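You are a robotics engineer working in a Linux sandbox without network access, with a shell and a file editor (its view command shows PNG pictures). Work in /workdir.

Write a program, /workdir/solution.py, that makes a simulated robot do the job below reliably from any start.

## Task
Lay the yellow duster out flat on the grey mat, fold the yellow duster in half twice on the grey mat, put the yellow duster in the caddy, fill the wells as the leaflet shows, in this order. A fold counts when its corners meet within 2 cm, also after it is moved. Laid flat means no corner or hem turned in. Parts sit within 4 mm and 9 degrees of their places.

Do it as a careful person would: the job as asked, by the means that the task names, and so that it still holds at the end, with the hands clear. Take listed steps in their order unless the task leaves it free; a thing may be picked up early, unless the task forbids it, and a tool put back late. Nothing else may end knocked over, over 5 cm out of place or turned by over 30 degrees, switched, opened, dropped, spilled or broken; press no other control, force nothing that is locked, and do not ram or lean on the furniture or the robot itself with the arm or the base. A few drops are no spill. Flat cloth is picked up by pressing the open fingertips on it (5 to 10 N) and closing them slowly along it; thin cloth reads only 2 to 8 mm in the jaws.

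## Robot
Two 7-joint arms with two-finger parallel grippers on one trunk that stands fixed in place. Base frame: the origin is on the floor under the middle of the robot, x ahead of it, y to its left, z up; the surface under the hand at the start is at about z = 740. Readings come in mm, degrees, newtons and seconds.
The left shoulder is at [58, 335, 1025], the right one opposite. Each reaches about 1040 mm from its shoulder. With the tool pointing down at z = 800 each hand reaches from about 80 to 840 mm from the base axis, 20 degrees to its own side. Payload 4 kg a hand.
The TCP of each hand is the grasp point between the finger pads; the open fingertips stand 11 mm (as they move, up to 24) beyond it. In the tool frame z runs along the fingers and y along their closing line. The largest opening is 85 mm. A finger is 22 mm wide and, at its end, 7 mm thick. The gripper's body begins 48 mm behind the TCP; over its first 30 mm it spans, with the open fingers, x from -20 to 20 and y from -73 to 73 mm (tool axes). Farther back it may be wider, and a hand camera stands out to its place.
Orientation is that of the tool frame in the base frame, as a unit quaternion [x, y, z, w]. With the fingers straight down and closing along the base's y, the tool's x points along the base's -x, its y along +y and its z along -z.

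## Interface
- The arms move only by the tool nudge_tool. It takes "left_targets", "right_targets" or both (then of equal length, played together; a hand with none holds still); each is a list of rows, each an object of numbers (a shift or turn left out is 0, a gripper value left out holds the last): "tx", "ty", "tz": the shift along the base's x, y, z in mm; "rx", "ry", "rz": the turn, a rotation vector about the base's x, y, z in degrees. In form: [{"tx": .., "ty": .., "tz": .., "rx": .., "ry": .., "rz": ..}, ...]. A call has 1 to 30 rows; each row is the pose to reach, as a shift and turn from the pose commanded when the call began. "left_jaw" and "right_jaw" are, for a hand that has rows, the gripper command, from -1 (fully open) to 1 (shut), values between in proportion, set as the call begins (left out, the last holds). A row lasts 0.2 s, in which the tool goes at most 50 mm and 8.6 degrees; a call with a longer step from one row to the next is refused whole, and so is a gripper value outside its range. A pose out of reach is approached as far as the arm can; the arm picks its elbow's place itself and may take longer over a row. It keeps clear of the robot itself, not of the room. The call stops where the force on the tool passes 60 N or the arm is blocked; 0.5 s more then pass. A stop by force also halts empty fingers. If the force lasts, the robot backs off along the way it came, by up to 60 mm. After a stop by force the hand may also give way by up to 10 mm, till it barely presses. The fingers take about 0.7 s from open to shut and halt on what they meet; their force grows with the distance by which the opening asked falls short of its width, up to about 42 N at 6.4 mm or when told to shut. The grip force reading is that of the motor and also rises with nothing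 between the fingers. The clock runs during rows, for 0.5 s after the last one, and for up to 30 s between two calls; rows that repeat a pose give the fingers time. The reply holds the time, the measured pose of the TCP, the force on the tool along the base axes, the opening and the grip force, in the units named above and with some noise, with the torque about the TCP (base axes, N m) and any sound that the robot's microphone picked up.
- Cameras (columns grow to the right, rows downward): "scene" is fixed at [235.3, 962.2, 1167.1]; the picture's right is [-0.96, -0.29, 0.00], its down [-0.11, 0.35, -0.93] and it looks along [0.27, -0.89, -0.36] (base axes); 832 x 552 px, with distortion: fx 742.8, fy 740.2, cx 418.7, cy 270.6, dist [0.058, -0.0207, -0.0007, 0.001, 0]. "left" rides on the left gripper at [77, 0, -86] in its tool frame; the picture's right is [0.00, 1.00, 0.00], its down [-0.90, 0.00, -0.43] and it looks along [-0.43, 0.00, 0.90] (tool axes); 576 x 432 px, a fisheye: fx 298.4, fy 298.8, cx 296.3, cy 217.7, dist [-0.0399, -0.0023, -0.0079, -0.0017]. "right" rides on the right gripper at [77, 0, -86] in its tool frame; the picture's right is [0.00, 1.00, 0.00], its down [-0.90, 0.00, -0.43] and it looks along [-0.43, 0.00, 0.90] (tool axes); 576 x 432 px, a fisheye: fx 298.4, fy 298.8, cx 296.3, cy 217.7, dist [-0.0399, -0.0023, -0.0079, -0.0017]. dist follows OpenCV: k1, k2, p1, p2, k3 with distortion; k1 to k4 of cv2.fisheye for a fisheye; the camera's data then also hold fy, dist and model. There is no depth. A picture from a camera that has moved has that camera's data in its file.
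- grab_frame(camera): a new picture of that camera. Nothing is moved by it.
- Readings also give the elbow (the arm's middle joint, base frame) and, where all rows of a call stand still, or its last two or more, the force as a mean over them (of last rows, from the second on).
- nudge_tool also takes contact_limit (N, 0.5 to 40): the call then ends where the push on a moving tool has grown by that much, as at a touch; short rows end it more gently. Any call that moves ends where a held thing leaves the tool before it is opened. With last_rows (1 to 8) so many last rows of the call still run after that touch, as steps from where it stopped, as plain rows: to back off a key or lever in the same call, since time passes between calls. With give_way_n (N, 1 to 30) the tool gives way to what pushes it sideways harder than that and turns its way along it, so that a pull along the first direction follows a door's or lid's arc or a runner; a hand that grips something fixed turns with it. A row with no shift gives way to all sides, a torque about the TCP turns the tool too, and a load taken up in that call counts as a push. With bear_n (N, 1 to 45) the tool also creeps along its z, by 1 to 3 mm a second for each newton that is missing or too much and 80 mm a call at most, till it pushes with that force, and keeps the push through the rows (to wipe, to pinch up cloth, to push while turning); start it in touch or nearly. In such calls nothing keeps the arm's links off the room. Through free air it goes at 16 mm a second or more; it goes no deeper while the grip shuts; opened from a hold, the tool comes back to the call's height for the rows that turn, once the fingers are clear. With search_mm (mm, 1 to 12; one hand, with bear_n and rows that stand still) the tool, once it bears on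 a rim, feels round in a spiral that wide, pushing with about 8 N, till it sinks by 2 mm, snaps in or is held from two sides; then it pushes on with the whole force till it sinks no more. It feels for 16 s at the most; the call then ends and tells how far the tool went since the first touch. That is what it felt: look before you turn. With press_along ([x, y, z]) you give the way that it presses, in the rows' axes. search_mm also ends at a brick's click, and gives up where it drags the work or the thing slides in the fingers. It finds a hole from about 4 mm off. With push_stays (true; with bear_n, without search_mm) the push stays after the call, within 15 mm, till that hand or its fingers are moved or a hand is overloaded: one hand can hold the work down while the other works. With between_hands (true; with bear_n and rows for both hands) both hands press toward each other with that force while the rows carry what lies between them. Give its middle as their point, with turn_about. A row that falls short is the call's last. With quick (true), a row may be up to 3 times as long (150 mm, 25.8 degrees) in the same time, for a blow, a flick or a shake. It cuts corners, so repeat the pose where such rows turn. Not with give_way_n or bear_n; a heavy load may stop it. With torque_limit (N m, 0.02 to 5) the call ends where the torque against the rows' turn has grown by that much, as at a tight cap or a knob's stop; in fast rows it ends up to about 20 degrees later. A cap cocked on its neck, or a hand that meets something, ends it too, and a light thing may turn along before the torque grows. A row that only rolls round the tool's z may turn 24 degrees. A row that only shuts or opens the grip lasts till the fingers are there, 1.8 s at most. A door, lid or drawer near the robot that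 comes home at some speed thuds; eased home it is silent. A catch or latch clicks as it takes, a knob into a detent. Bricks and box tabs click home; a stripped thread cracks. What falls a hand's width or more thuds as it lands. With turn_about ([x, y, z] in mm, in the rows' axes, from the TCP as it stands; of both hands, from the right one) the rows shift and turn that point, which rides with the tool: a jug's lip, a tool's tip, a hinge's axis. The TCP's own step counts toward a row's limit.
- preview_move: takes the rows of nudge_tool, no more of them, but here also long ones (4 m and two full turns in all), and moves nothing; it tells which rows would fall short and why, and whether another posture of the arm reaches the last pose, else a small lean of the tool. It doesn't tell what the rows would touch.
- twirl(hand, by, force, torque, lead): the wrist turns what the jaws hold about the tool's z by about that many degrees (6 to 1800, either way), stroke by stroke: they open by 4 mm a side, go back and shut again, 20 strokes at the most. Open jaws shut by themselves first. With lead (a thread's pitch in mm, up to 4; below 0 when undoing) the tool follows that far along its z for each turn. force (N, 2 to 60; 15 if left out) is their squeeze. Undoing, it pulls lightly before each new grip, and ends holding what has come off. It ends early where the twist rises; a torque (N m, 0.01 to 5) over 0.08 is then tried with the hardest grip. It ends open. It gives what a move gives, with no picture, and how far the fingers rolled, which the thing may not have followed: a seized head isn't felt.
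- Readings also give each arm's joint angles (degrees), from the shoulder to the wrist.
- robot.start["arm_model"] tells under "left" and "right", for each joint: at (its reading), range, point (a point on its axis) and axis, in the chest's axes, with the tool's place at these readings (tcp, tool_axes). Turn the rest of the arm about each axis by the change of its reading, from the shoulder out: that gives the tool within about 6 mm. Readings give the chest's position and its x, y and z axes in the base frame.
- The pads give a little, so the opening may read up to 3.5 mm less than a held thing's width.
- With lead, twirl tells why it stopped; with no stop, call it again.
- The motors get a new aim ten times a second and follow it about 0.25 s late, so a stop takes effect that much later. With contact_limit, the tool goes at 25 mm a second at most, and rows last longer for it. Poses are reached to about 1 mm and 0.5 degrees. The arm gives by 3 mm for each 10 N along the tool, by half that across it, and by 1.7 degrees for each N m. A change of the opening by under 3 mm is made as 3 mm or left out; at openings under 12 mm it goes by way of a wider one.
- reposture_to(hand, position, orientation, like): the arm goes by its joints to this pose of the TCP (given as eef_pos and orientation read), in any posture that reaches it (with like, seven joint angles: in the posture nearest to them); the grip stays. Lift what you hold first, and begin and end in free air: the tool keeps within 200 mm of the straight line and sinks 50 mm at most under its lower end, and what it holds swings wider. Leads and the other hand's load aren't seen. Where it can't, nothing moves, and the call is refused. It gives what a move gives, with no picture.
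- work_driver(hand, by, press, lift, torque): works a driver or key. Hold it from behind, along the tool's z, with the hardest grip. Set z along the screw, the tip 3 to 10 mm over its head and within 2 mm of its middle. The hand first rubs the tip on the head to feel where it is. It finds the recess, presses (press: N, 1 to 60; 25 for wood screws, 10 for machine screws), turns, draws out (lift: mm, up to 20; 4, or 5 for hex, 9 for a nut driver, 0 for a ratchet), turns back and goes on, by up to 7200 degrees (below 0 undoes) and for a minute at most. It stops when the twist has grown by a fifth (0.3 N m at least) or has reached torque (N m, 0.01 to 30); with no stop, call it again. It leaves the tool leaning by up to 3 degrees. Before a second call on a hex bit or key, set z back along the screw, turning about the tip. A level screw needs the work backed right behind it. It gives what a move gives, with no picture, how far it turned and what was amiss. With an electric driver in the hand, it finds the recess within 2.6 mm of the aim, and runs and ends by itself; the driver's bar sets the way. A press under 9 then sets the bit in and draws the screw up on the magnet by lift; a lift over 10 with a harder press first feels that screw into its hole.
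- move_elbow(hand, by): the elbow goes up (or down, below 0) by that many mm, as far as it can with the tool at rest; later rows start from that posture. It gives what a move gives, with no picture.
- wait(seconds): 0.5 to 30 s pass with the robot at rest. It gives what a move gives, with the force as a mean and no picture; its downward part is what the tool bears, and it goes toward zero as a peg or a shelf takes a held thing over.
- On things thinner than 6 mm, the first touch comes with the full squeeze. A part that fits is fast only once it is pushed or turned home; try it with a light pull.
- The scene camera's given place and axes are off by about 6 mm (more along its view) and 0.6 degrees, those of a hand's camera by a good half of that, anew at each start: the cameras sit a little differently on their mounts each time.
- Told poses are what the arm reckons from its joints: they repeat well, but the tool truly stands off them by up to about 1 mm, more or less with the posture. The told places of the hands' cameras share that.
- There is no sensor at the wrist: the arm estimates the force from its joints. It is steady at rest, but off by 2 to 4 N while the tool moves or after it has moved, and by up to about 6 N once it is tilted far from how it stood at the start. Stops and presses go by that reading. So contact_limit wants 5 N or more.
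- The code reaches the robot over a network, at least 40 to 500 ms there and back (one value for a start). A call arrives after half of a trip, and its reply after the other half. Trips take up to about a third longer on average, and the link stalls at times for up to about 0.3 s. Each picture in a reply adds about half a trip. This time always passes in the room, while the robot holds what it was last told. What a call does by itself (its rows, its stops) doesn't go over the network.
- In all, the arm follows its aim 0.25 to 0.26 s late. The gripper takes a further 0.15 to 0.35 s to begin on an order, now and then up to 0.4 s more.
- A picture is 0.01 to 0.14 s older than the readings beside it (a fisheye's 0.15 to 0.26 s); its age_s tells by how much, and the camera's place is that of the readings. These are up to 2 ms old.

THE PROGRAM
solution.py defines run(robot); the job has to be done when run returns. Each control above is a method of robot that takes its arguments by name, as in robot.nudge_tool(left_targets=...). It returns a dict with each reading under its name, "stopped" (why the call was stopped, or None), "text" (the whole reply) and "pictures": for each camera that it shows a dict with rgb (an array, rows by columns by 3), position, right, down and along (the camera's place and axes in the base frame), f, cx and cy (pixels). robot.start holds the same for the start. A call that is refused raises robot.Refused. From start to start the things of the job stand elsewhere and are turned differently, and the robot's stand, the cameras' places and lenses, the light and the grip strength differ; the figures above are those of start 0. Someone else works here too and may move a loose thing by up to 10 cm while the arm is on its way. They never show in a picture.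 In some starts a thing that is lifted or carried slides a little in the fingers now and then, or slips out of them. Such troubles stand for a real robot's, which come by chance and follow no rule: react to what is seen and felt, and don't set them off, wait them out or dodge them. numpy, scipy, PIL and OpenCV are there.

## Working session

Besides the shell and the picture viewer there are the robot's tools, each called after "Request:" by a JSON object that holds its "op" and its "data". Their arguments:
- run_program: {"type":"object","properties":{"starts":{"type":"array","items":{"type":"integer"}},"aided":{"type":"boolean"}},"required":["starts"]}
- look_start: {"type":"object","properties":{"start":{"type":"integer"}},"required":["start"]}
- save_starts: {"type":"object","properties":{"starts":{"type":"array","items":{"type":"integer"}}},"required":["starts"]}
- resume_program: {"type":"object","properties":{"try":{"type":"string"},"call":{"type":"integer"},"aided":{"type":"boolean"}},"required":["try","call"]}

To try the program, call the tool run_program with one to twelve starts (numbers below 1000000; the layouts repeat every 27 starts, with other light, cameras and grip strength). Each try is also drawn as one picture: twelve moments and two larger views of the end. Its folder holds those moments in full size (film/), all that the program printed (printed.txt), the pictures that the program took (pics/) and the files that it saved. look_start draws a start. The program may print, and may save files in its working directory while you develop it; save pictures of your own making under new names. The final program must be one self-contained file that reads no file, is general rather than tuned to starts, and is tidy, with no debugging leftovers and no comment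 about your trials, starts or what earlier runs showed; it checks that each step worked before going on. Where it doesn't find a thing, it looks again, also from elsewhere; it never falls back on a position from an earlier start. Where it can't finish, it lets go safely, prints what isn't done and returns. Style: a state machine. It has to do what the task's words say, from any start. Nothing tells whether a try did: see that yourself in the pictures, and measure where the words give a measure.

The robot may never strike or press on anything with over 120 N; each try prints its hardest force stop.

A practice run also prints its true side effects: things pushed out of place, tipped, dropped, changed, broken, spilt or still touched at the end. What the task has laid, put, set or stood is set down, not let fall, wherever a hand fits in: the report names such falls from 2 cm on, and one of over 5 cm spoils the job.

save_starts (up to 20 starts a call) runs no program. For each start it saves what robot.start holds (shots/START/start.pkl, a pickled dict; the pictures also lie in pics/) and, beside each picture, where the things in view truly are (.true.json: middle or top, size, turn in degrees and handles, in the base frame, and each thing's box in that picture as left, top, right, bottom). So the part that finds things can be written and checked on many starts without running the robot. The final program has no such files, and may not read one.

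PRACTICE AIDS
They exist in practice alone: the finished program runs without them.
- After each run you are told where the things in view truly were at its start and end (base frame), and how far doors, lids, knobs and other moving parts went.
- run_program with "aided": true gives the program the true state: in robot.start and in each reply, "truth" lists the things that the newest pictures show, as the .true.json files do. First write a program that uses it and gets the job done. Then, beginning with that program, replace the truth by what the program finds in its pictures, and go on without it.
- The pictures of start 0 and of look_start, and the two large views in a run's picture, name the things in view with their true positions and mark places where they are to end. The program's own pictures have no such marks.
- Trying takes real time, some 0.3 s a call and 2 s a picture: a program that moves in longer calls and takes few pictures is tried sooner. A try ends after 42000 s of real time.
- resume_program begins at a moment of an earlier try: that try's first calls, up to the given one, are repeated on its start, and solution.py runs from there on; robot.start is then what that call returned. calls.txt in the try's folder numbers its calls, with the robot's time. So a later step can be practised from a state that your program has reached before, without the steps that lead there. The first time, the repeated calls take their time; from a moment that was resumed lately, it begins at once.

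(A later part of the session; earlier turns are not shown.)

View /workdir/v/a.png

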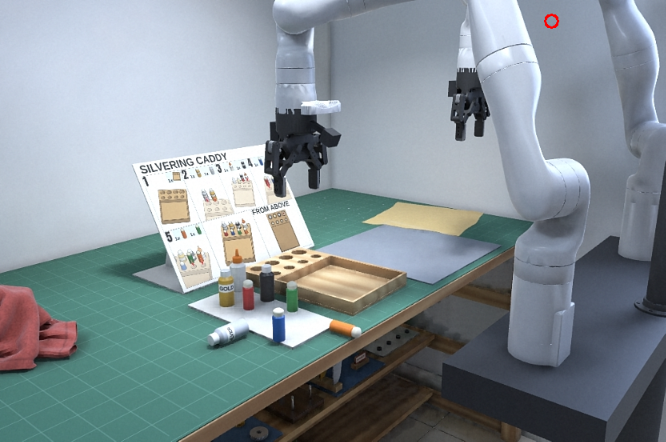

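```bash
cd /workdir; ls; wc -l src/*.py dev/x6.py dev/t2.py dev/log.py; cat dev/x6.py; cat dev/t2.py; cat dev/resume.py; cat dev/starts.py
```

```text
__pycache__
bl.sh
build.py
crop.py
dev
devlib.py
f2.sh
f3.sh
lg.sh
lib.py
lk.sh
mont.py
p.sh
pics
pics.py
pr.sh
runs
sh.sh
shots
solution.py
src
st.sh
start0
sv.py
tr.sh
tr2.sh
truth.py
v
   99 src/a_geometry.py
  339 src/b_robot.py
  127 src/c_mat.py
   68 src/d_duster.py
   86 src/e_fit.py
   46 src/e_things.py
   74 src/f_caddy.py
   87 src/g_bottles.py
  429 src/h_cloth.py
  125 src/i_plan.py
  197 src/j_fill.py
   48 src/y_job.py
   65 dev/x6.py
    5 dev/t2.py
   52 dev/log.py
 1847 total
# experiment: one-handed second fold, truth-guided tugs
def TC(self): return self.mat.local(TRUTH['yellow duster']['own_corners'])
def slanted(self,hand,point,angle,lean=40,distance=140):
    way=toward(self.mat.yaw+angle)
    return self.rig.viewpoint(hand,self.mat.world(point),self.mat.yaw+180+angle,distance,-lean*way)
def check_strip(self):
    hem,left,right=self.see_strip(); mat,rig=self.mat,self.rig
    for rnd in range(3):
        rig.fly({LEFT:slanted(self,LEFT,[hem,left,2],45),RIGHT:slanted(self,RIGHT,[hem,right,2],-45)},{LEFT:0,RIGHT:0})
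        rig.look(LEFT); rig.look(RIGHT)
        c=TC(self); want={LEFT:-level(c[1]-c[2]),RIGHT:-level(c[0]-c[3])}
        dy=(want[LEFT][1]+want[RIGHT][1])/2-5
        self.note('want',want[LEFT].round(),want[RIGHT].round())
        if rnd==2 or abs(dy)<4 and max(abs(want[LEFT][0]),abs(want[RIGHT][0]))<6: break
        by={h:np.array([want[h][0],dy,0]) for h in HANDS}
        rig.tug({h:(mat.at(hem-65,y,3),(by[h]+1.3*unit(by[h]))@mat.axes) for h,y in ((LEFT,c[1][1]-35),(RIGHT,c[0][1]+35))})
    return self.fold_twice
def pinch2(self, places, opening, steps, drift):
    self.go({h:[raised(p,z) for z in (20,1)] for h,p in places.items()}); self.press(places)
    last=opening
    for gap in [*np.linspace(opening, 13, steps + 1)[1:], 0]:
        by=drift*(last-max(gap,2))/2; last=gap
        self.nudge({h:[{"tx":by[0]*k,"ty":by[1]*k} for k in ((0,1) if gap else (0,0.5,1))] for h in places}, dict.fromkeys(places,gap), **PRESS)
    self.ease(places); self.tighten(places)
def fold_twice(self):
    hem,left,right=self.see_strip()
    rig,mat,patch=self.rig,self.mat,self.duster
    x0,x1=(patch.extent(0,y-15,y+15)-INX for y in (left-25,right+25))
    left,right=patch.extent(90,x0-8,x0+8),-patch.extent(270,x1-8,x1+8)
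    self.note("xs",x0,x1,left,right)
    place=pad_at(mat.at(x0,left+BEYOND,0),mat.tool(180,0,-TILT),OPEN2,mat.ey)
    rig.fly({LEFT:(mat.at(-60,430,260),mat.tool(130))})
    rig.fly({RIGHT:raised(place,40)},{RIGHT:OPEN2})
    pinch2(rig,{RIGHT:place},OPEN2,4,-mat.ey)
    rig.look(RIGHT); self.note('grip',rig.opening(RIGHT))
    flap=OPEN2-BEYOND; y0=left-flap; y1=right+flap+STOP
    def path(*steps):
        return {RIGHT:[tips_at(mat.at(np.interp(y,[y1,y0],[x1,x0]),y,z),mat.tool(180,0,lean),0) for y,z,lean in steps]}
    rig.carry(path((y0-10,30,0),(y0-50,68,LEAN*.3),((y0+y1)/2,82,LEAN*.7),(y1+50,60,LEAN),(y1+15,35,LEAN),(y1,DROP,LEAN)),step=10,swing=2); rig.look(RIGHT)
    rig.move(path((y1-4,DROP,LEAN)),{RIGHT:OPEN3},step=4); rig.look(RIGHT)
    rig.move(path((y1-60,DROP,LEAN)),step=6); rig.look(RIGHT)
    for _ in range(2): rig.move(path((y1-70,80,LEAN)),step=15)
    return self.check_packet
def rub(self,point,by,opening=30):
    rig,mat=self.rig,self.mat; hand=RIGHT; tool=mat.tool(135)
    pose=tips_on(mat.world(point),tool,opening)
    rig.fly({hand:raised(pose,30)},{hand:opening},TABLE_Z+70); rig.go({hand:raised(pose,2)}); rig.press([hand]); rig.wipe({hand:by@mat.axes}); rig.rise([hand],30)
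def check_packet(self):
    self.duster=patch=self.see_mat_top(-75,-60); rig=self.rig; mat=self.mat
    self.note("packet",np.round(patch.size),round(patch.yaw))
    corner=patch.corner(-45); self.park(LEFT)
    for rnd in range(3):
        rig.fly({RIGHT:slanted(self,RIGHT,corner+[-10,10,2],-45)},{RIGHT:0},TABLE_Z+70); rig.look(RIGHT); c=TC(self)
        by=level(c[0]+c[3]-c[1]-c[2])/2+[-1,-2,0]
        if norm(by)<5 or rnd==2: break
        by=by*1.15+1.3*unit(by); self.note('tug',by.round())
        rub(self,np.array([c[1:3,0].min()-27,c[1:3,1].max()+27,7]),by)
    self.duster=self.see_mat_top(-75,-60)
    return self.stow
def check_stowed(self):
    self.rig.look_at(LEFT,self.caddy.at(BAY_X,0),90,300)
Job.check_strip,Job.fold_twice,Job.check_packet,Job.check_stowed=map(traced,(check_strip,fold_twice,check_packet,check_stowed))
Job.peek=lambda self:None
BEYOND=4; STOP=0; TILT=2; INX=75; OPEN2=38; DROP=18; LEAN=40; OPEN3=20
log('## var',INX,OPEN2,DROP)
FROM='097'
def then(job):
    job.smoothings=1
    job.stow=lambda: None
    return job.fold_twice
# resume harness: FROM = run number; then(job) gives the first state
def run(robot):
    global JOB
    n=int(os.getcwd().split('start')[-1]); s=pickle.load(open(f'/workdir/runs/{FROM}_start{n}/state.pkl','rb'))
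    spy=Spy(robot); first=pickle.load(open('/workdir/shots/0/start.pkl','rb'))
    spy.start={'arm_model':first['arm_model'],'chest position':first['chest position'],**robot.start,'pictures':first['pictures']}
    JOB=job=Job(spy); job.mat=Frame(*s['mat'])
    for h,(mount,gains) in s['cameras'].items(): job.rig.cameras[h].mount,job.rig.cameras[h].gains=mount,gains
    if 'left_eef_pos' not in robot.start: job.rig.call('wait',seconds=0.5)
    job.survey=lambda: then(job)
    job.run(); log('## end',job.rig.robot.n,rel())
STARTS=list(range(375,387))
START=int(os.getcwd().split('start')[-1]) if 'start' in os.getcwd() else 0
K={s:k for k,s in enumerate(STARTS)}.get(START,0)
```

```bash
cd /workdir; cat src/h_cloth.py
```

```text
# ---------------------------------------------------------------- handling the duster

PINCH = 46.0
GATHER = 38.0
SEQ, Y_HEM, Y_SPINE, SKEW = 0, -2, -2, 0
GRIPS = {LEFT: np.array([23.0, -23, 0]), RIGHT: np.array([-20.0, -30, 0])}
PLEATS = {LEFT: -45, RIGHT: 0}
LEANS = {LEFT: (10, 50), RIGHT: (10, 44)}
CORNER_WAYS = np.array([toward(angle) for angle in (-45, 45, 135, 225)])
PRESS = {"bear_n": 7, "press_along": [0, 0, -1]}
SIGN = {LEFT: 1, RIGHT: -1}


def pad_at(point, tool, opening, outward):
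    """The pose that has the outer pad's end over the point, the finger's lowest edge at its height."""
    across = tool[:, 1] * np.sign(tool[:, 1] @ outward)
    lift = max(0.0, -7 * across[2]) + 11 * abs(tool[2, 0])
    return point - tool[:, 2] * tip_length(opening) - across * opening / 2 + UP * lift, tool


def way_off_rim(site, point, wanted):
    """The tug at the point, nearest to the wanted one, that leaves the site all on the mat or all off it."""
    def beyond(points):
        over = np.abs(points[..., :2]) - MAT_HALF
        return np.where(over.max(-1) > 0, norm(np.maximum(over, 0)), over.max(-1))

    for size, angle in itertools.product(range(0, 61, 6), range(0, 360, 30)):
        by, margin = wanted + size * toward(angle), 5 if size else 0
        track = beyond(point + np.linspace(0, 1, 20)[:, None] * by)
        climbs = ((track[1:] < 14) & (track[1:] < track[:-1] - 0.01) & (track[:-1] > 0)).any()
        if not climbs and (beyond(site + by).min() > 9 + margin or beyond(site + by).max() < -5 - margin):
            return by
    return wanted


class ClothHands(Rig):
    """The grips for cloth."""

    def press(self, hands):
        for _ in range(4):
            self.hold(hands, rows=3, **PRESS)
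            if all(self.force(hand)[2] > PRESS["bear_n"] - 2.5 for hand in hands):
                return
        raise Setback("the fingertips found nothing to press on")

    def check_grip(self, hands, least=0.6):
        for hand in hands:
            if self.opening(hand) < least:
                raise Setback(f"the {hand} hand does not hold the duster")

    def touch(self, places, opening):
        """Bring the fingertips down on the places, which are points with tools, and press."""
        self.go({hand: [tips_on(point + UP * z, tool, opening) for z in (30, 2)] for hand, (point, tool) in places.items()})
        self.press(places)

    def ease(self, hands):
        """Rise until the fingertips are just clear."""
        heights = {hand: self.pose(hand)[0][2] + 1.2 for hand in hands}
        for _ in range(6):
            pressing = [hand for hand in hands if self.pose(hand)[0][2] < heights[hand]]
            if pressing:
                self.nudge({hand: [{"tz": 3.0}] for hand in pressing})

    def tighten(self, hands):
        """Shut again those fingers that have halted short of their full squeeze."""
        weak = [hand for hand in hands if self.squeeze(hand) < 12]
        for opening in (5, 0) if weak else ():
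            self.hold(weak, dict.fromkeys(weak, opening))

    def pinch(self, places, opening, steps=0):
        """Press the open fingertips on the cloth and close them slowly along it."""
        self.touch(places, opening)
        for gap in np.linspace(opening, 13, steps + 1)[1:]:
            self.hold(places, dict.fromkeys(places, gap), **PRESS)
        self.hold(places, dict.fromkeys(places, 0), rows=2, **PRESS)
        self.ease(places)
        self.tighten(places)

    def unpinch(self, hands, opening):
        """Open the fingers along the cloth, so that its pleat is spread out again."""
        self.press(hands)
        self.hold(hands, dict.fromkeys(hands, opening), rows=2, **PRESS)
        self.rise(hands, 30)

    def wipe(self, shifts, jaws=None):
        """Slide the fingertips along the cloth, pressing on it."""
        count = int(max(norm(by) for by in shifts.values()) / 8) + 1
        shares = np.minimum(np.arange(1, count + 2) / count, 1)[:30]
        self.nudge({hand: [{"tx": by[0] * k, "ty": by[1] * k} for k in shares] for hand, by in shifts.items()}, jaws, **PRESS)

    def tug(self, tugs):
        """Drag the top layer with the shut fingertips. Each hand has a point and a shift."""
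        places, other = {}, None
        for hand, (point, by) in sorted(tugs.items(), reverse=True):
            outward = unit(level(point - self.arms[hand].shoulder))
            tools = [attitude(180 - 70 * SIGN[hand], lean * outward) for lean in range(0, 46, 5)]
            tool = self.roomy(hand, tools, lambda tool: [tips_on(point + k * by + UP * 50, tool, 0) for k in (0, 1)], 8, other)
            places[hand], other = (point, tool), tips_on(point + by / 2 + UP * 25, tool, 0)
        self.fly({hand: tips_on(point + UP * 40, tool, 0) for hand, (point, tool) in places.items()}, dict.fromkeys(tugs, 0), TABLE_Z + 90)
        self.touch(places, 0)
        self.wipe({hand: by for hand, (_, by) in tugs.items()})
        self.rise(tugs, 50)

    def rise(self, hands, height):
        self.nudge({hand: [{"tz": height * k} for k in (0.3, 1.0)] for hand in hands})

    def carry(self, paths, **options):
        """Move with the cloth in the hands, and check that it is still there."""
        stopped = self.move(paths, **{"swing": 5, **options})
        self.check_grip(paths)
        if stopped:
            raise Setback(f"a move with the duster was stopped: {stopped}")


class DusterSteps:
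    """The states that bring the duster from the table into the caddy."""

    def park(self, *hands):
        self.rig.fly({hand: (self.mat.at(-80, SIGN[hand] * 290, 240), self.mat.tool(180 - SIGN[hand] * 50)) for hand in hands})

    def see_mat_top(self, x, y):
        """The duster on the mat, seen by the left hand from more places until its whole outline is known."""
        self.park(RIGHT)
        views = []
        for shift in ((0, 20), (0, -35), (0, 85), (-80, 0), (80, 0)):
            self.rig.fly({LEFT: self.rig.viewpoint(LEFT, self.mat.at(x + shift[0], y + shift[1]), 90, 380)}, {LEFT: 4})
            views.append(self.rig.look(LEFT))
            patch = Patch(views, self.mat, (-300, 300), (-300, 300))
            if patch.is_edge.all():
                break
        return patch

    def find_duster(self):
        """Look for the duster beside the mat, from more places until its left corners are seen."""
        views, aim = [], self.mat.at(160, -310)
        for yaw, distance in ((290, 400), (200, 400), (120, 400), (200, 480)):
            views.append(self.rig.look_at(RIGHT, aim, yaw, distance))
            try:
                patch = Patch(views[::-1], self.mat, (-300, 600), (-620, 300), -3)
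            except Setback:
                aim = self.mat.at(0, -150)
                continue
            aim = self.mat.world(patch.centre)
            if all(corner is not None for corner in patch.corners()[1:3]) and patch.is_edge.mean() > 0.85:
                self.duster = patch
                return self.clear_corners
        raise Setback("the duster's corners were not found")

    def left_edge(self):
        """The duster's left corners by the hand that takes them, and that edge's frame."""
        far, near = self.duster.corners()[1:3]
        return {LEFT: near, RIGHT: far}, Frame([0, 0, 0], heading(far - near))

    def corner_pose(self, hand, point, turned, other=None):
        """The pose at a corner, the left edge being turned so far; the hand leans as little as its room allows."""
        way = toward(self.mat.yaw + turned + PLEATS[hand])
        poses = [tips_on(point, attitude(heading(way) + 180, lean * way), 0) for lean in range(*LEANS[hand], 2)]
        return self.rig.roomy(hand, poses, lambda pose: [pose], 8, other)

    def corner_paths(self, steps):
        """Both hands' poses for steps that give each hand's point and how far the left edge is turned."""
        right = [self.corner_pose(RIGHT, points[RIGHT], turned) for points, turned in steps]
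        left = [self.corner_pose(LEFT, points[LEFT], turned, other) for (points, turned), other in zip(steps, right)]
        return {LEFT: left, RIGHT: right}

    def clear_corners(self):
        """Tug a corner aside if it is too far away, or if its pinch would lie across the mat's rim."""
        corners, edge = self.left_edge()

        def in_reach(pull):
            return all(self.rig.arms[hand].slack(self.corner_pose(hand, self.mat.world(
                corner + edge.world(GRIPS[hand]) - edge.ex * pull), edge.yaw)) > 4 for hand, corner in corners.items())

        pull = 0 if in_reach(0) else next((pull + 25 for pull in range(10, 200, 10) if in_reach(pull)), 0)
        for hand, corner in corners.items():
            site = corner + edge.world([GRIPS[hand] + toward(PLEATS[hand] + 90) * across * (GATHER / 2 + 7) - [drawn, 0, 0]
                                        for across in (-1, 0, 1) for drawn in (0, 14 * (hand == RIGHT))])
            point = corner + edge.at(SIGN[hand] * 14, -14)
            by = way_off_rim(site, point, -edge.ex * pull * (hand == LEFT))
            if norm(by) > 0:
                self.rig.tug({RIGHT: (self.mat.world(point + UP * 3), by @ self.mat.axes)})
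                return self.find_duster
        return self.lay_flat

    def pinch_corner(self, hand, corner, edge, tool):
        """Look at the corner again from close by, then pinch it."""
        rig, mat = self.rig, self.mat
        behind = mat.world(corner + edge.world(GRIPS[hand])) - tool @ [20, 0, 65]
        rig.fly({hand: tips_on(behind + UP * 15, tool, GATHER)}, {hand: GATHER}, TABLE_Z + 90)
        near = [(value - 70, value + 70) for value in corner[:2]]
        seen = Patch([rig.look(hand)], mat, *near, corner[2]).corner(edge.yaw + 90 + 45 * SIGN[hand])
        if seen is None or norm(seen - corner) > 35:
            raise Setback("the duster's corner is not where it was")
        point = mat.world(seen + edge.world(GRIPS[hand]))
        rig.pinch({hand: (point + UP * 2, tool)}, GATHER)
        rig.check_grip([hand], 1.0)
        return point

    def lay_flat(self):
        """Pinch the two left corners, let the duster hang out beside the mat and draw it down onto it."""
        rig, mat = self.rig, self.mat
        corners, edge = self.left_edge()
        above = self.corner_paths([({hand: mat.world(corners[hand] + edge.world(GRIPS[hand])) + UP * 30 for hand in HANDS}, edge.yaw)])
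        rig.fly({RIGHT: self.corner_pose(RIGHT, mat.world(corners[RIGHT] + [-30, -60, 100]), edge.yaw)}, height=TABLE_Z + 120)
        grips = {LEFT: self.pinch_corner(LEFT, corners[LEFT], edge, above[LEFT][0][1])}
        grips[RIGHT] = self.pinch_corner(RIGHT, corners[RIGHT] - edge.ex * GATHER / 3, edge, above[RIGHT][0][1])

        outward = {LEFT: toward(mat.yaw + 135), RIGHT: mat.ey}
        ends = {hand: mat.world(GRIPS[hand] + [-SIGN[hand] * DUSTER / 2, DUSTER / 2, 1]) - outward[hand] * GATHER / 2 for hand in HANDS}
        hung = {hand: ends[hand] - mat.ey * 280 + UP * (mat.local(ends[hand])[1] + 160) for hand in HANDS}

        def short_of(points, *ways):
            return [({hand: points[hand] - mat.ey * back + UP * z for hand in HANDS}, 0) for back, z in ways]

        rig.carry(self.corner_paths([({hand: grips[hand] + (hung[hand] - grips[hand]) * [t, t, t ** 0.7] for hand in HANDS},
                                      edge.yaw * (1 - t)) for t in np.linspace(0, 1, 9)[1:]]), step=25)
        rig.carry(self.corner_paths(short_of(hung, (-20, -30)) + short_of(ends, (50, 60), (-25, 30))), step=20)
        rig.carry(self.corner_paths(short_of(ends, (-46, 8))), step=8)
        rig.hold(HANDS, dict.fromkeys(HANDS, GATHER))
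        rig.rise(HANDS, 50)
        self.stretches = 0
        return self.check_flat

    def note(self, *a):
        pass

    def peek(self):
        pass

    def check_flat(self):
        """Go on to fold if the duster lies square and flat."""
        self.duster = patch = self.see_mat_top(-10, (30, 0, 15)[min(self.stretches, 2)])
        corners = patch.corners(0)
        if any(corner is None for corner in corners):
            raise Setback("a corner of the duster is hidden")
        sides = norm(np.roll(corners, -1, 0) - corners)
        self.note(sides.round(), patch.hollows(corners).round(), round(patch.area / DUSTER ** 2, 3))
        if self.stretches > 1 and min(sides) > DUSTER - 10 and max(patch.hollows(corners)) < 15 and np.abs(corners).max() < MAT_HALF - 12:
            return self.fold_once
        return self.stretch

    def stretch(self):
        """Draw the two corners of a side to their places. The first pull, at the right side, unrolls the left hem."""
        corners = self.duster.corners(0)
        gaps = level(CORNER_WAYS * (DUSTER / np.sqrt(2) + 1) - corners)
        sides = [{LEFT: 3, RIGHT: 0}, {LEFT: 2, RIGHT: 1}, {LEFT: 2, RIGHT: 3}, {LEFT: 1, RIGHT: 0}]
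        if self.stretches == 0:
            gaps[:, 1] -= 18
        pair = sides[self.stretches] if self.stretches < 2 else max(
            sides, key=lambda pair: sum(norm(gaps[k]) + gaps[k] @ CORNER_WAYS[k] for k in pair.values()))
        self.stretches += 1
        self.rig.tug({hand: (self.mat.world(corners[k] - CORNER_WAYS[k] * 18), gaps[k] @ self.mat.axes) for hand, k in pair.items()})
        return self.check_flat

    def crease_places(self, grips, tools):
        """For each hand its grip in the base frame, and its tool turned to the crease between the grips."""
        askew = turn(UP * wrap(4 * heading(grips[LEFT] - grips[RIGHT])) / 4)
        return {hand: (self.mat.world(grips[hand]), askew @ tools[hand]) for hand in HANDS}

    def lift_crease(self, places):
        """Lift the pinched crease a little. A hand that has missed it pinches again, further in."""
        rig, inward = self.rig, unit(places[RIGHT][0] - places[LEFT][0])
        for further in (6, 12, 18):
            rig.rise(HANDS, 25)
            lost = [hand for hand in HANDS if rig.opening(hand) < 1.0]
            self.note("lost", lost, rig.opening(LEFT), rig.opening(RIGHT))
            if not lost:
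                return
            rig.nudge({hand: [{"tz": 0.0 if hand in lost else -22.0}] * 2 for hand in HANDS}, dict.fromkeys(lost, PINCH))
            rig.pinch({hand: (places[hand][0] + further * SIGN[hand] * inward, places[hand][1]) for hand in lost}, PINCH, 7)
        rig.check_grip(HANDS, 1.0)

    def double(self, grips, tools, way, hems, lay=((-45, 150), (-25, 136), (-3, 116), (39, 76), (85, 28), (101, 10), (126, 9))):
        """Let the halves hang from the pinched crease, and lay them down along the way.

        Grips and way are in the mat's frame; the hems come to lie that far along the way.
        """
        rig, mat = self.rig, self.mat
        across = np.abs(np.cross(way, UP))
        apart = np.sign((grips[LEFT] - grips[RIGHT]) @ across)
        sides = {hand: grips[hand] @ across for hand in HANDS}

        def path(*steps):
            poses = {LEFT: [], RIGHT: []}
            for (along, z), hand in itertools.product(steps, (RIGHT, LEFT)):
                point = mat.world(way * (hems + along) + across * sides[hand] + UP * z)
                choices = [tips_on(point, turn(np.cross(UP, lean * way @ mat.axes)) @ tools[hand], 0) for lean in (12, 18, 6, 24, 0, 30, -6, -12)]
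                poses[hand].append(rig.roomy(hand, choices, lambda pose: [pose], 4, poses[RIGHT][-1] if hand == LEFT else None))
            return poses

        hung = lay[0]
        rig.carry({hand: [raised(rig.pose(hand), 45)] + poses for hand, poses in path(hung).items()}, step=20)
        pulls = []
        while len(pulls) < 6 and (len(pulls) < 2 or pulls[-1] < pulls[0] + 1.5) and max(pulls, default=0) < 3.5:
            sides = {hand: sides[hand] + 1.5 * apart * SIGN[hand] for hand in HANDS}
            rig.carry(path(hung))
            pulls.append((rig.force(RIGHT) - rig.force(LEFT)) @ (across @ mat.axes) * apart / 2)
        self.peek()
        rig.carry(path(*lay[1:]), step=10)
        self.peek()
        rig.move(path((134, 12)), dict.fromkeys(HANDS, 22), step=4)
        rig.move(path((162, 16), (166, 80)), step=10)

    def fold_once(self):
        """Fold by the middles of the side edges. The far half comes on top, the hems to the mat's middle."""
        rig, patch = self.rig, self.duster
        corners = patch.corners()
        grips = {LEFT: (corners[1] + corners[2]) / 2, RIGHT: (corners[0] + corners[3]) / 2}
        for hand, grip in grips.items():
            grip[1] = SIGN[hand] * (patch.extent(90 * SIGN[hand], grip[0] - 35, grip[0] + 35) - 14)
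        tools = {LEFT: self.mat.tool(90), RIGHT: self.mat.tool(270)}
        places = self.crease_places(grips, tools)
        rig.fly({hand: tips_on(point + UP * 50, tool, PINCH) for hand, (point, tool) in places.items()}, dict.fromkeys(HANDS, PINCH))
        rig.pinch(places, PINCH, 7)
        self.peek()
        self.lift_crease(places)
        self.double(grips, tools, np.array([-1.0, 0, 0]), np.clip(self.mat.origin[0] - 580, 0, 24))
        self.smoothings = 0
        return self.check_strip

    def see_strip(self):
        """How far the hems lie, and their left and right ends."""
        self.duster = patch = self.see_mat_top(-75, 0)
        hem = patch.extent(0, -100, 100)
        ends = patch.outline[patch.outline[:, 0] > hem - 45, 1]
        if abs(patch.span(0, -100, 100) - DUSTER / 2) > 25 or abs(np.ptp(ends) - DUSTER) > 35:
            raise Setback("the duster is not folded in half")
        return hem, np.percentile(ends, 97), np.percentile(ends, 3)

    def check_strip(self):
        """Draw out a wrinkle in the upper half. Then draw its hem back a little, so that the lower one can be pinched."""
        hem, left, right = self.see_strip()
        mat, patch = self.mat, self.duster
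        longer = max(patch.extent(0, left - 36, left - 24) - patch.extent(0, left - 7, left - 3), 4)
        shear = left - right - DUSTER - longer / 2
        self.note("strip", round(left), round(right), "longer %.0f shear %.0f" % (longer, shear))
        wrinkled = shear > 9 and self.smoothings < 2
        shifts = [(7, shear + 5), (4, shear + 5)] if wrinkled else [(-7 - 1.15 * longer, 5), (-11, 5)]
        self.rig.tug({hand: (mat.at(hem - 65, y, 3), x * mat.ex + across * mat.ey)
                      for hand, y, (x, across) in zip(HANDS, (left - 35 - shear, right + 35), shifts)})
        self.smoothings += 1
        return self.check_strip if wrinkled else self.fold_twice

    def fold_twice(self):
        """Fold by the middles of the spine and the hems. There the lower hem stands out, and is pinched."""
        hem, left, right = self.see_strip()
        rig, mat, patch, y = self.rig, self.mat, self.duster, (left + right) / 2
        grips = {LEFT: np.array([3 - patch.extent(180, y - 20, y + 20), y + Y_SPINE, 3]),
                 RIGHT: np.array([patch.extent(0, y - 20, y + 20) - 2, y + Y_HEM, 1])}
        self.note("grips", grips[LEFT].round(1), grips[RIGHT].round(1), round(left - right))
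        tools = {LEFT: mat.tool(0), RIGHT: rig.roomy(RIGHT, [mat.tool(180, -lean) for lean in (16, 13, 10, 7)],
                                                     lambda tool: [tips_on(mat.world(grips[RIGHT]), tool, PINCH)], 8)}
        above = {hand: tips_on(mat.world(grips[hand]) + UP * 50, tools[hand], PINCH) for hand in HANDS}
        if SEQ == 1:
            places = self.crease_places(grips, tools)
            rig.fly(above, dict.fromkeys(HANDS, PINCH))
            rig.pinch({RIGHT: places[RIGHT]}, PINCH, 7)
            self.peek()
            rig.pinch({LEFT: places[LEFT]}, PINCH, 7)
        else:
            above[RIGHT] = rig.roomy(RIGHT, [(mat.world(grips[RIGHT]) - tool @ (220 * CLEAR_SIGHT + CAMERA_AT), tool)
                                             for tool in (tools[RIGHT], mat.tool(180, -6), mat.tool(180))], lambda pose: [pose])
            rig.fly(above, dict.fromkeys(HANDS, PINCH))
            for tries_left in (2, 1, 0):
                rig.pinch({LEFT: (mat.world(grips[LEFT]), tools[LEFT])}, PINCH, 7)
                view = rig.look(RIGHT)
                corners = [Patch([view], mat, (hem - 90, hem + 50), sorted((y + 50 * sign, y + 200 * sign)), 2).corner(50 * sign) for sign in (1, -1)]
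                if any(corner is None for corner in corners):
                    raise Setback("a corner of the duster is hidden")
                skew = np.subtract(*norm(level(corners - grips[LEFT]))) - SKEW
                self.note("skew %.1f" % skew, np.round(corners)[:, :2].ravel(), rig.opening(LEFT))
                if abs(skew) < 5.5 and rig.opening(LEFT) > 1 or not tries_left:
                    break
                rig.unpinch([LEFT], PINCH)
                grips[LEFT][1] += np.clip(0.35 * skew, -4, 4)
                self.peek()
            middle = np.mean(corners, axis=0)[1]
            grips[RIGHT] = np.array([Patch([view], mat, (hem - 60, hem + 50), (y - 60, y + 60)).extent(0, middle - 10, middle + 10) - 2, middle + Y_HEM, 1])
            self.note("hem", grips[RIGHT].round(1))
            places = self.crease_places(grips, tools)
            rig.pinch({RIGHT: places[RIGHT]}, PINCH, 7)
        self.peek()
        self.lift_crease(places)
        self.double(grips, tools, np.array([0, 1.0, 0]), np.clip(-mat.origin[1] - 130, -120, -40))
        return self.check_packet

    def check_packet(self):
        """Go on if the duster is down to a quarter."""
        self.duster = patch = self.see_mat_top(-75, 30)
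        self.note("packet", np.round(patch.size), round(patch.yaw), round(patch.area / DUSTER ** 2, 3))
        if max(patch.size) > DUSTER / 2 + 45:
            raise Setback("the duster is not folded twice")
        return self.stow

    def stow(self):
        """Take the duster by its fold, with one finger under it, and draw it into the caddy's bay."""
        rig, mat = self.rig, self.mat
        self.park(RIGHT)
        self.see_caddy()
        bay, (x, y, _) = Frame(self.caddy.at(BAY_X, 0, -CADDY_DEPTH), self.caddy.yaw), self.duster.centre
        rig.fly({LEFT: rig.viewpoint(LEFT, mat.at(x, y + 75), 180, 220)}, {LEFT: 50})
        fold = mat.at(x, Patch([rig.look(LEFT)], mat, (-300, 300), (-300, 300), 12).extent(90, x - 15, x + 15))

        def reach(way, z, opening):
            return {LEFT: pad_at(fold - mat.ey * way + UP * z, mat.tool(180, 0, -45), opening, mat.ey)}

        def path(*steps):
            return {LEFT: [tips_at(bay.at(0, y, z), bay.tool(180, 0, -lean)) for y, z, lean in steps]}

        rig.fly(reach(-15, 50, 50))
        rig.go(reach(-15, 1, 50), step=12)
        rig.go(reach(4, 1, 50), step=4)
        for opening in (42, 34, 26, 18, 10, 0):
            rig.move(reach(4, 1 + (50 - opening) / 12, opening), {LEFT: opening}, step=2)
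        rig.tighten([LEFT])
        self.peek()
        rig.carry({LEFT: tips_at(fold + UP * 45, mat.tool(180, 0, -45))}, step=10)
        self.peek()
        rig.carry(path((-120, 48, 45), (-20, 48, 35)), step=12)
        self.peek()
        rig.carry(path((50, 35, 20), (72, 14, 10)), step=10)
        self.peek()
        rig.move(path((72, 20, 10)), {LEFT: 20}, step=4)
        rig.move(path((78, 45, 10), (84, 120, 0)), step=12)
        return self.check_stowed

    def check_stowed(self):
        self.rig.look_at(LEFT, self.caddy.at(BAY_X, 0), 90, 300)
        return self.find_bottles
```

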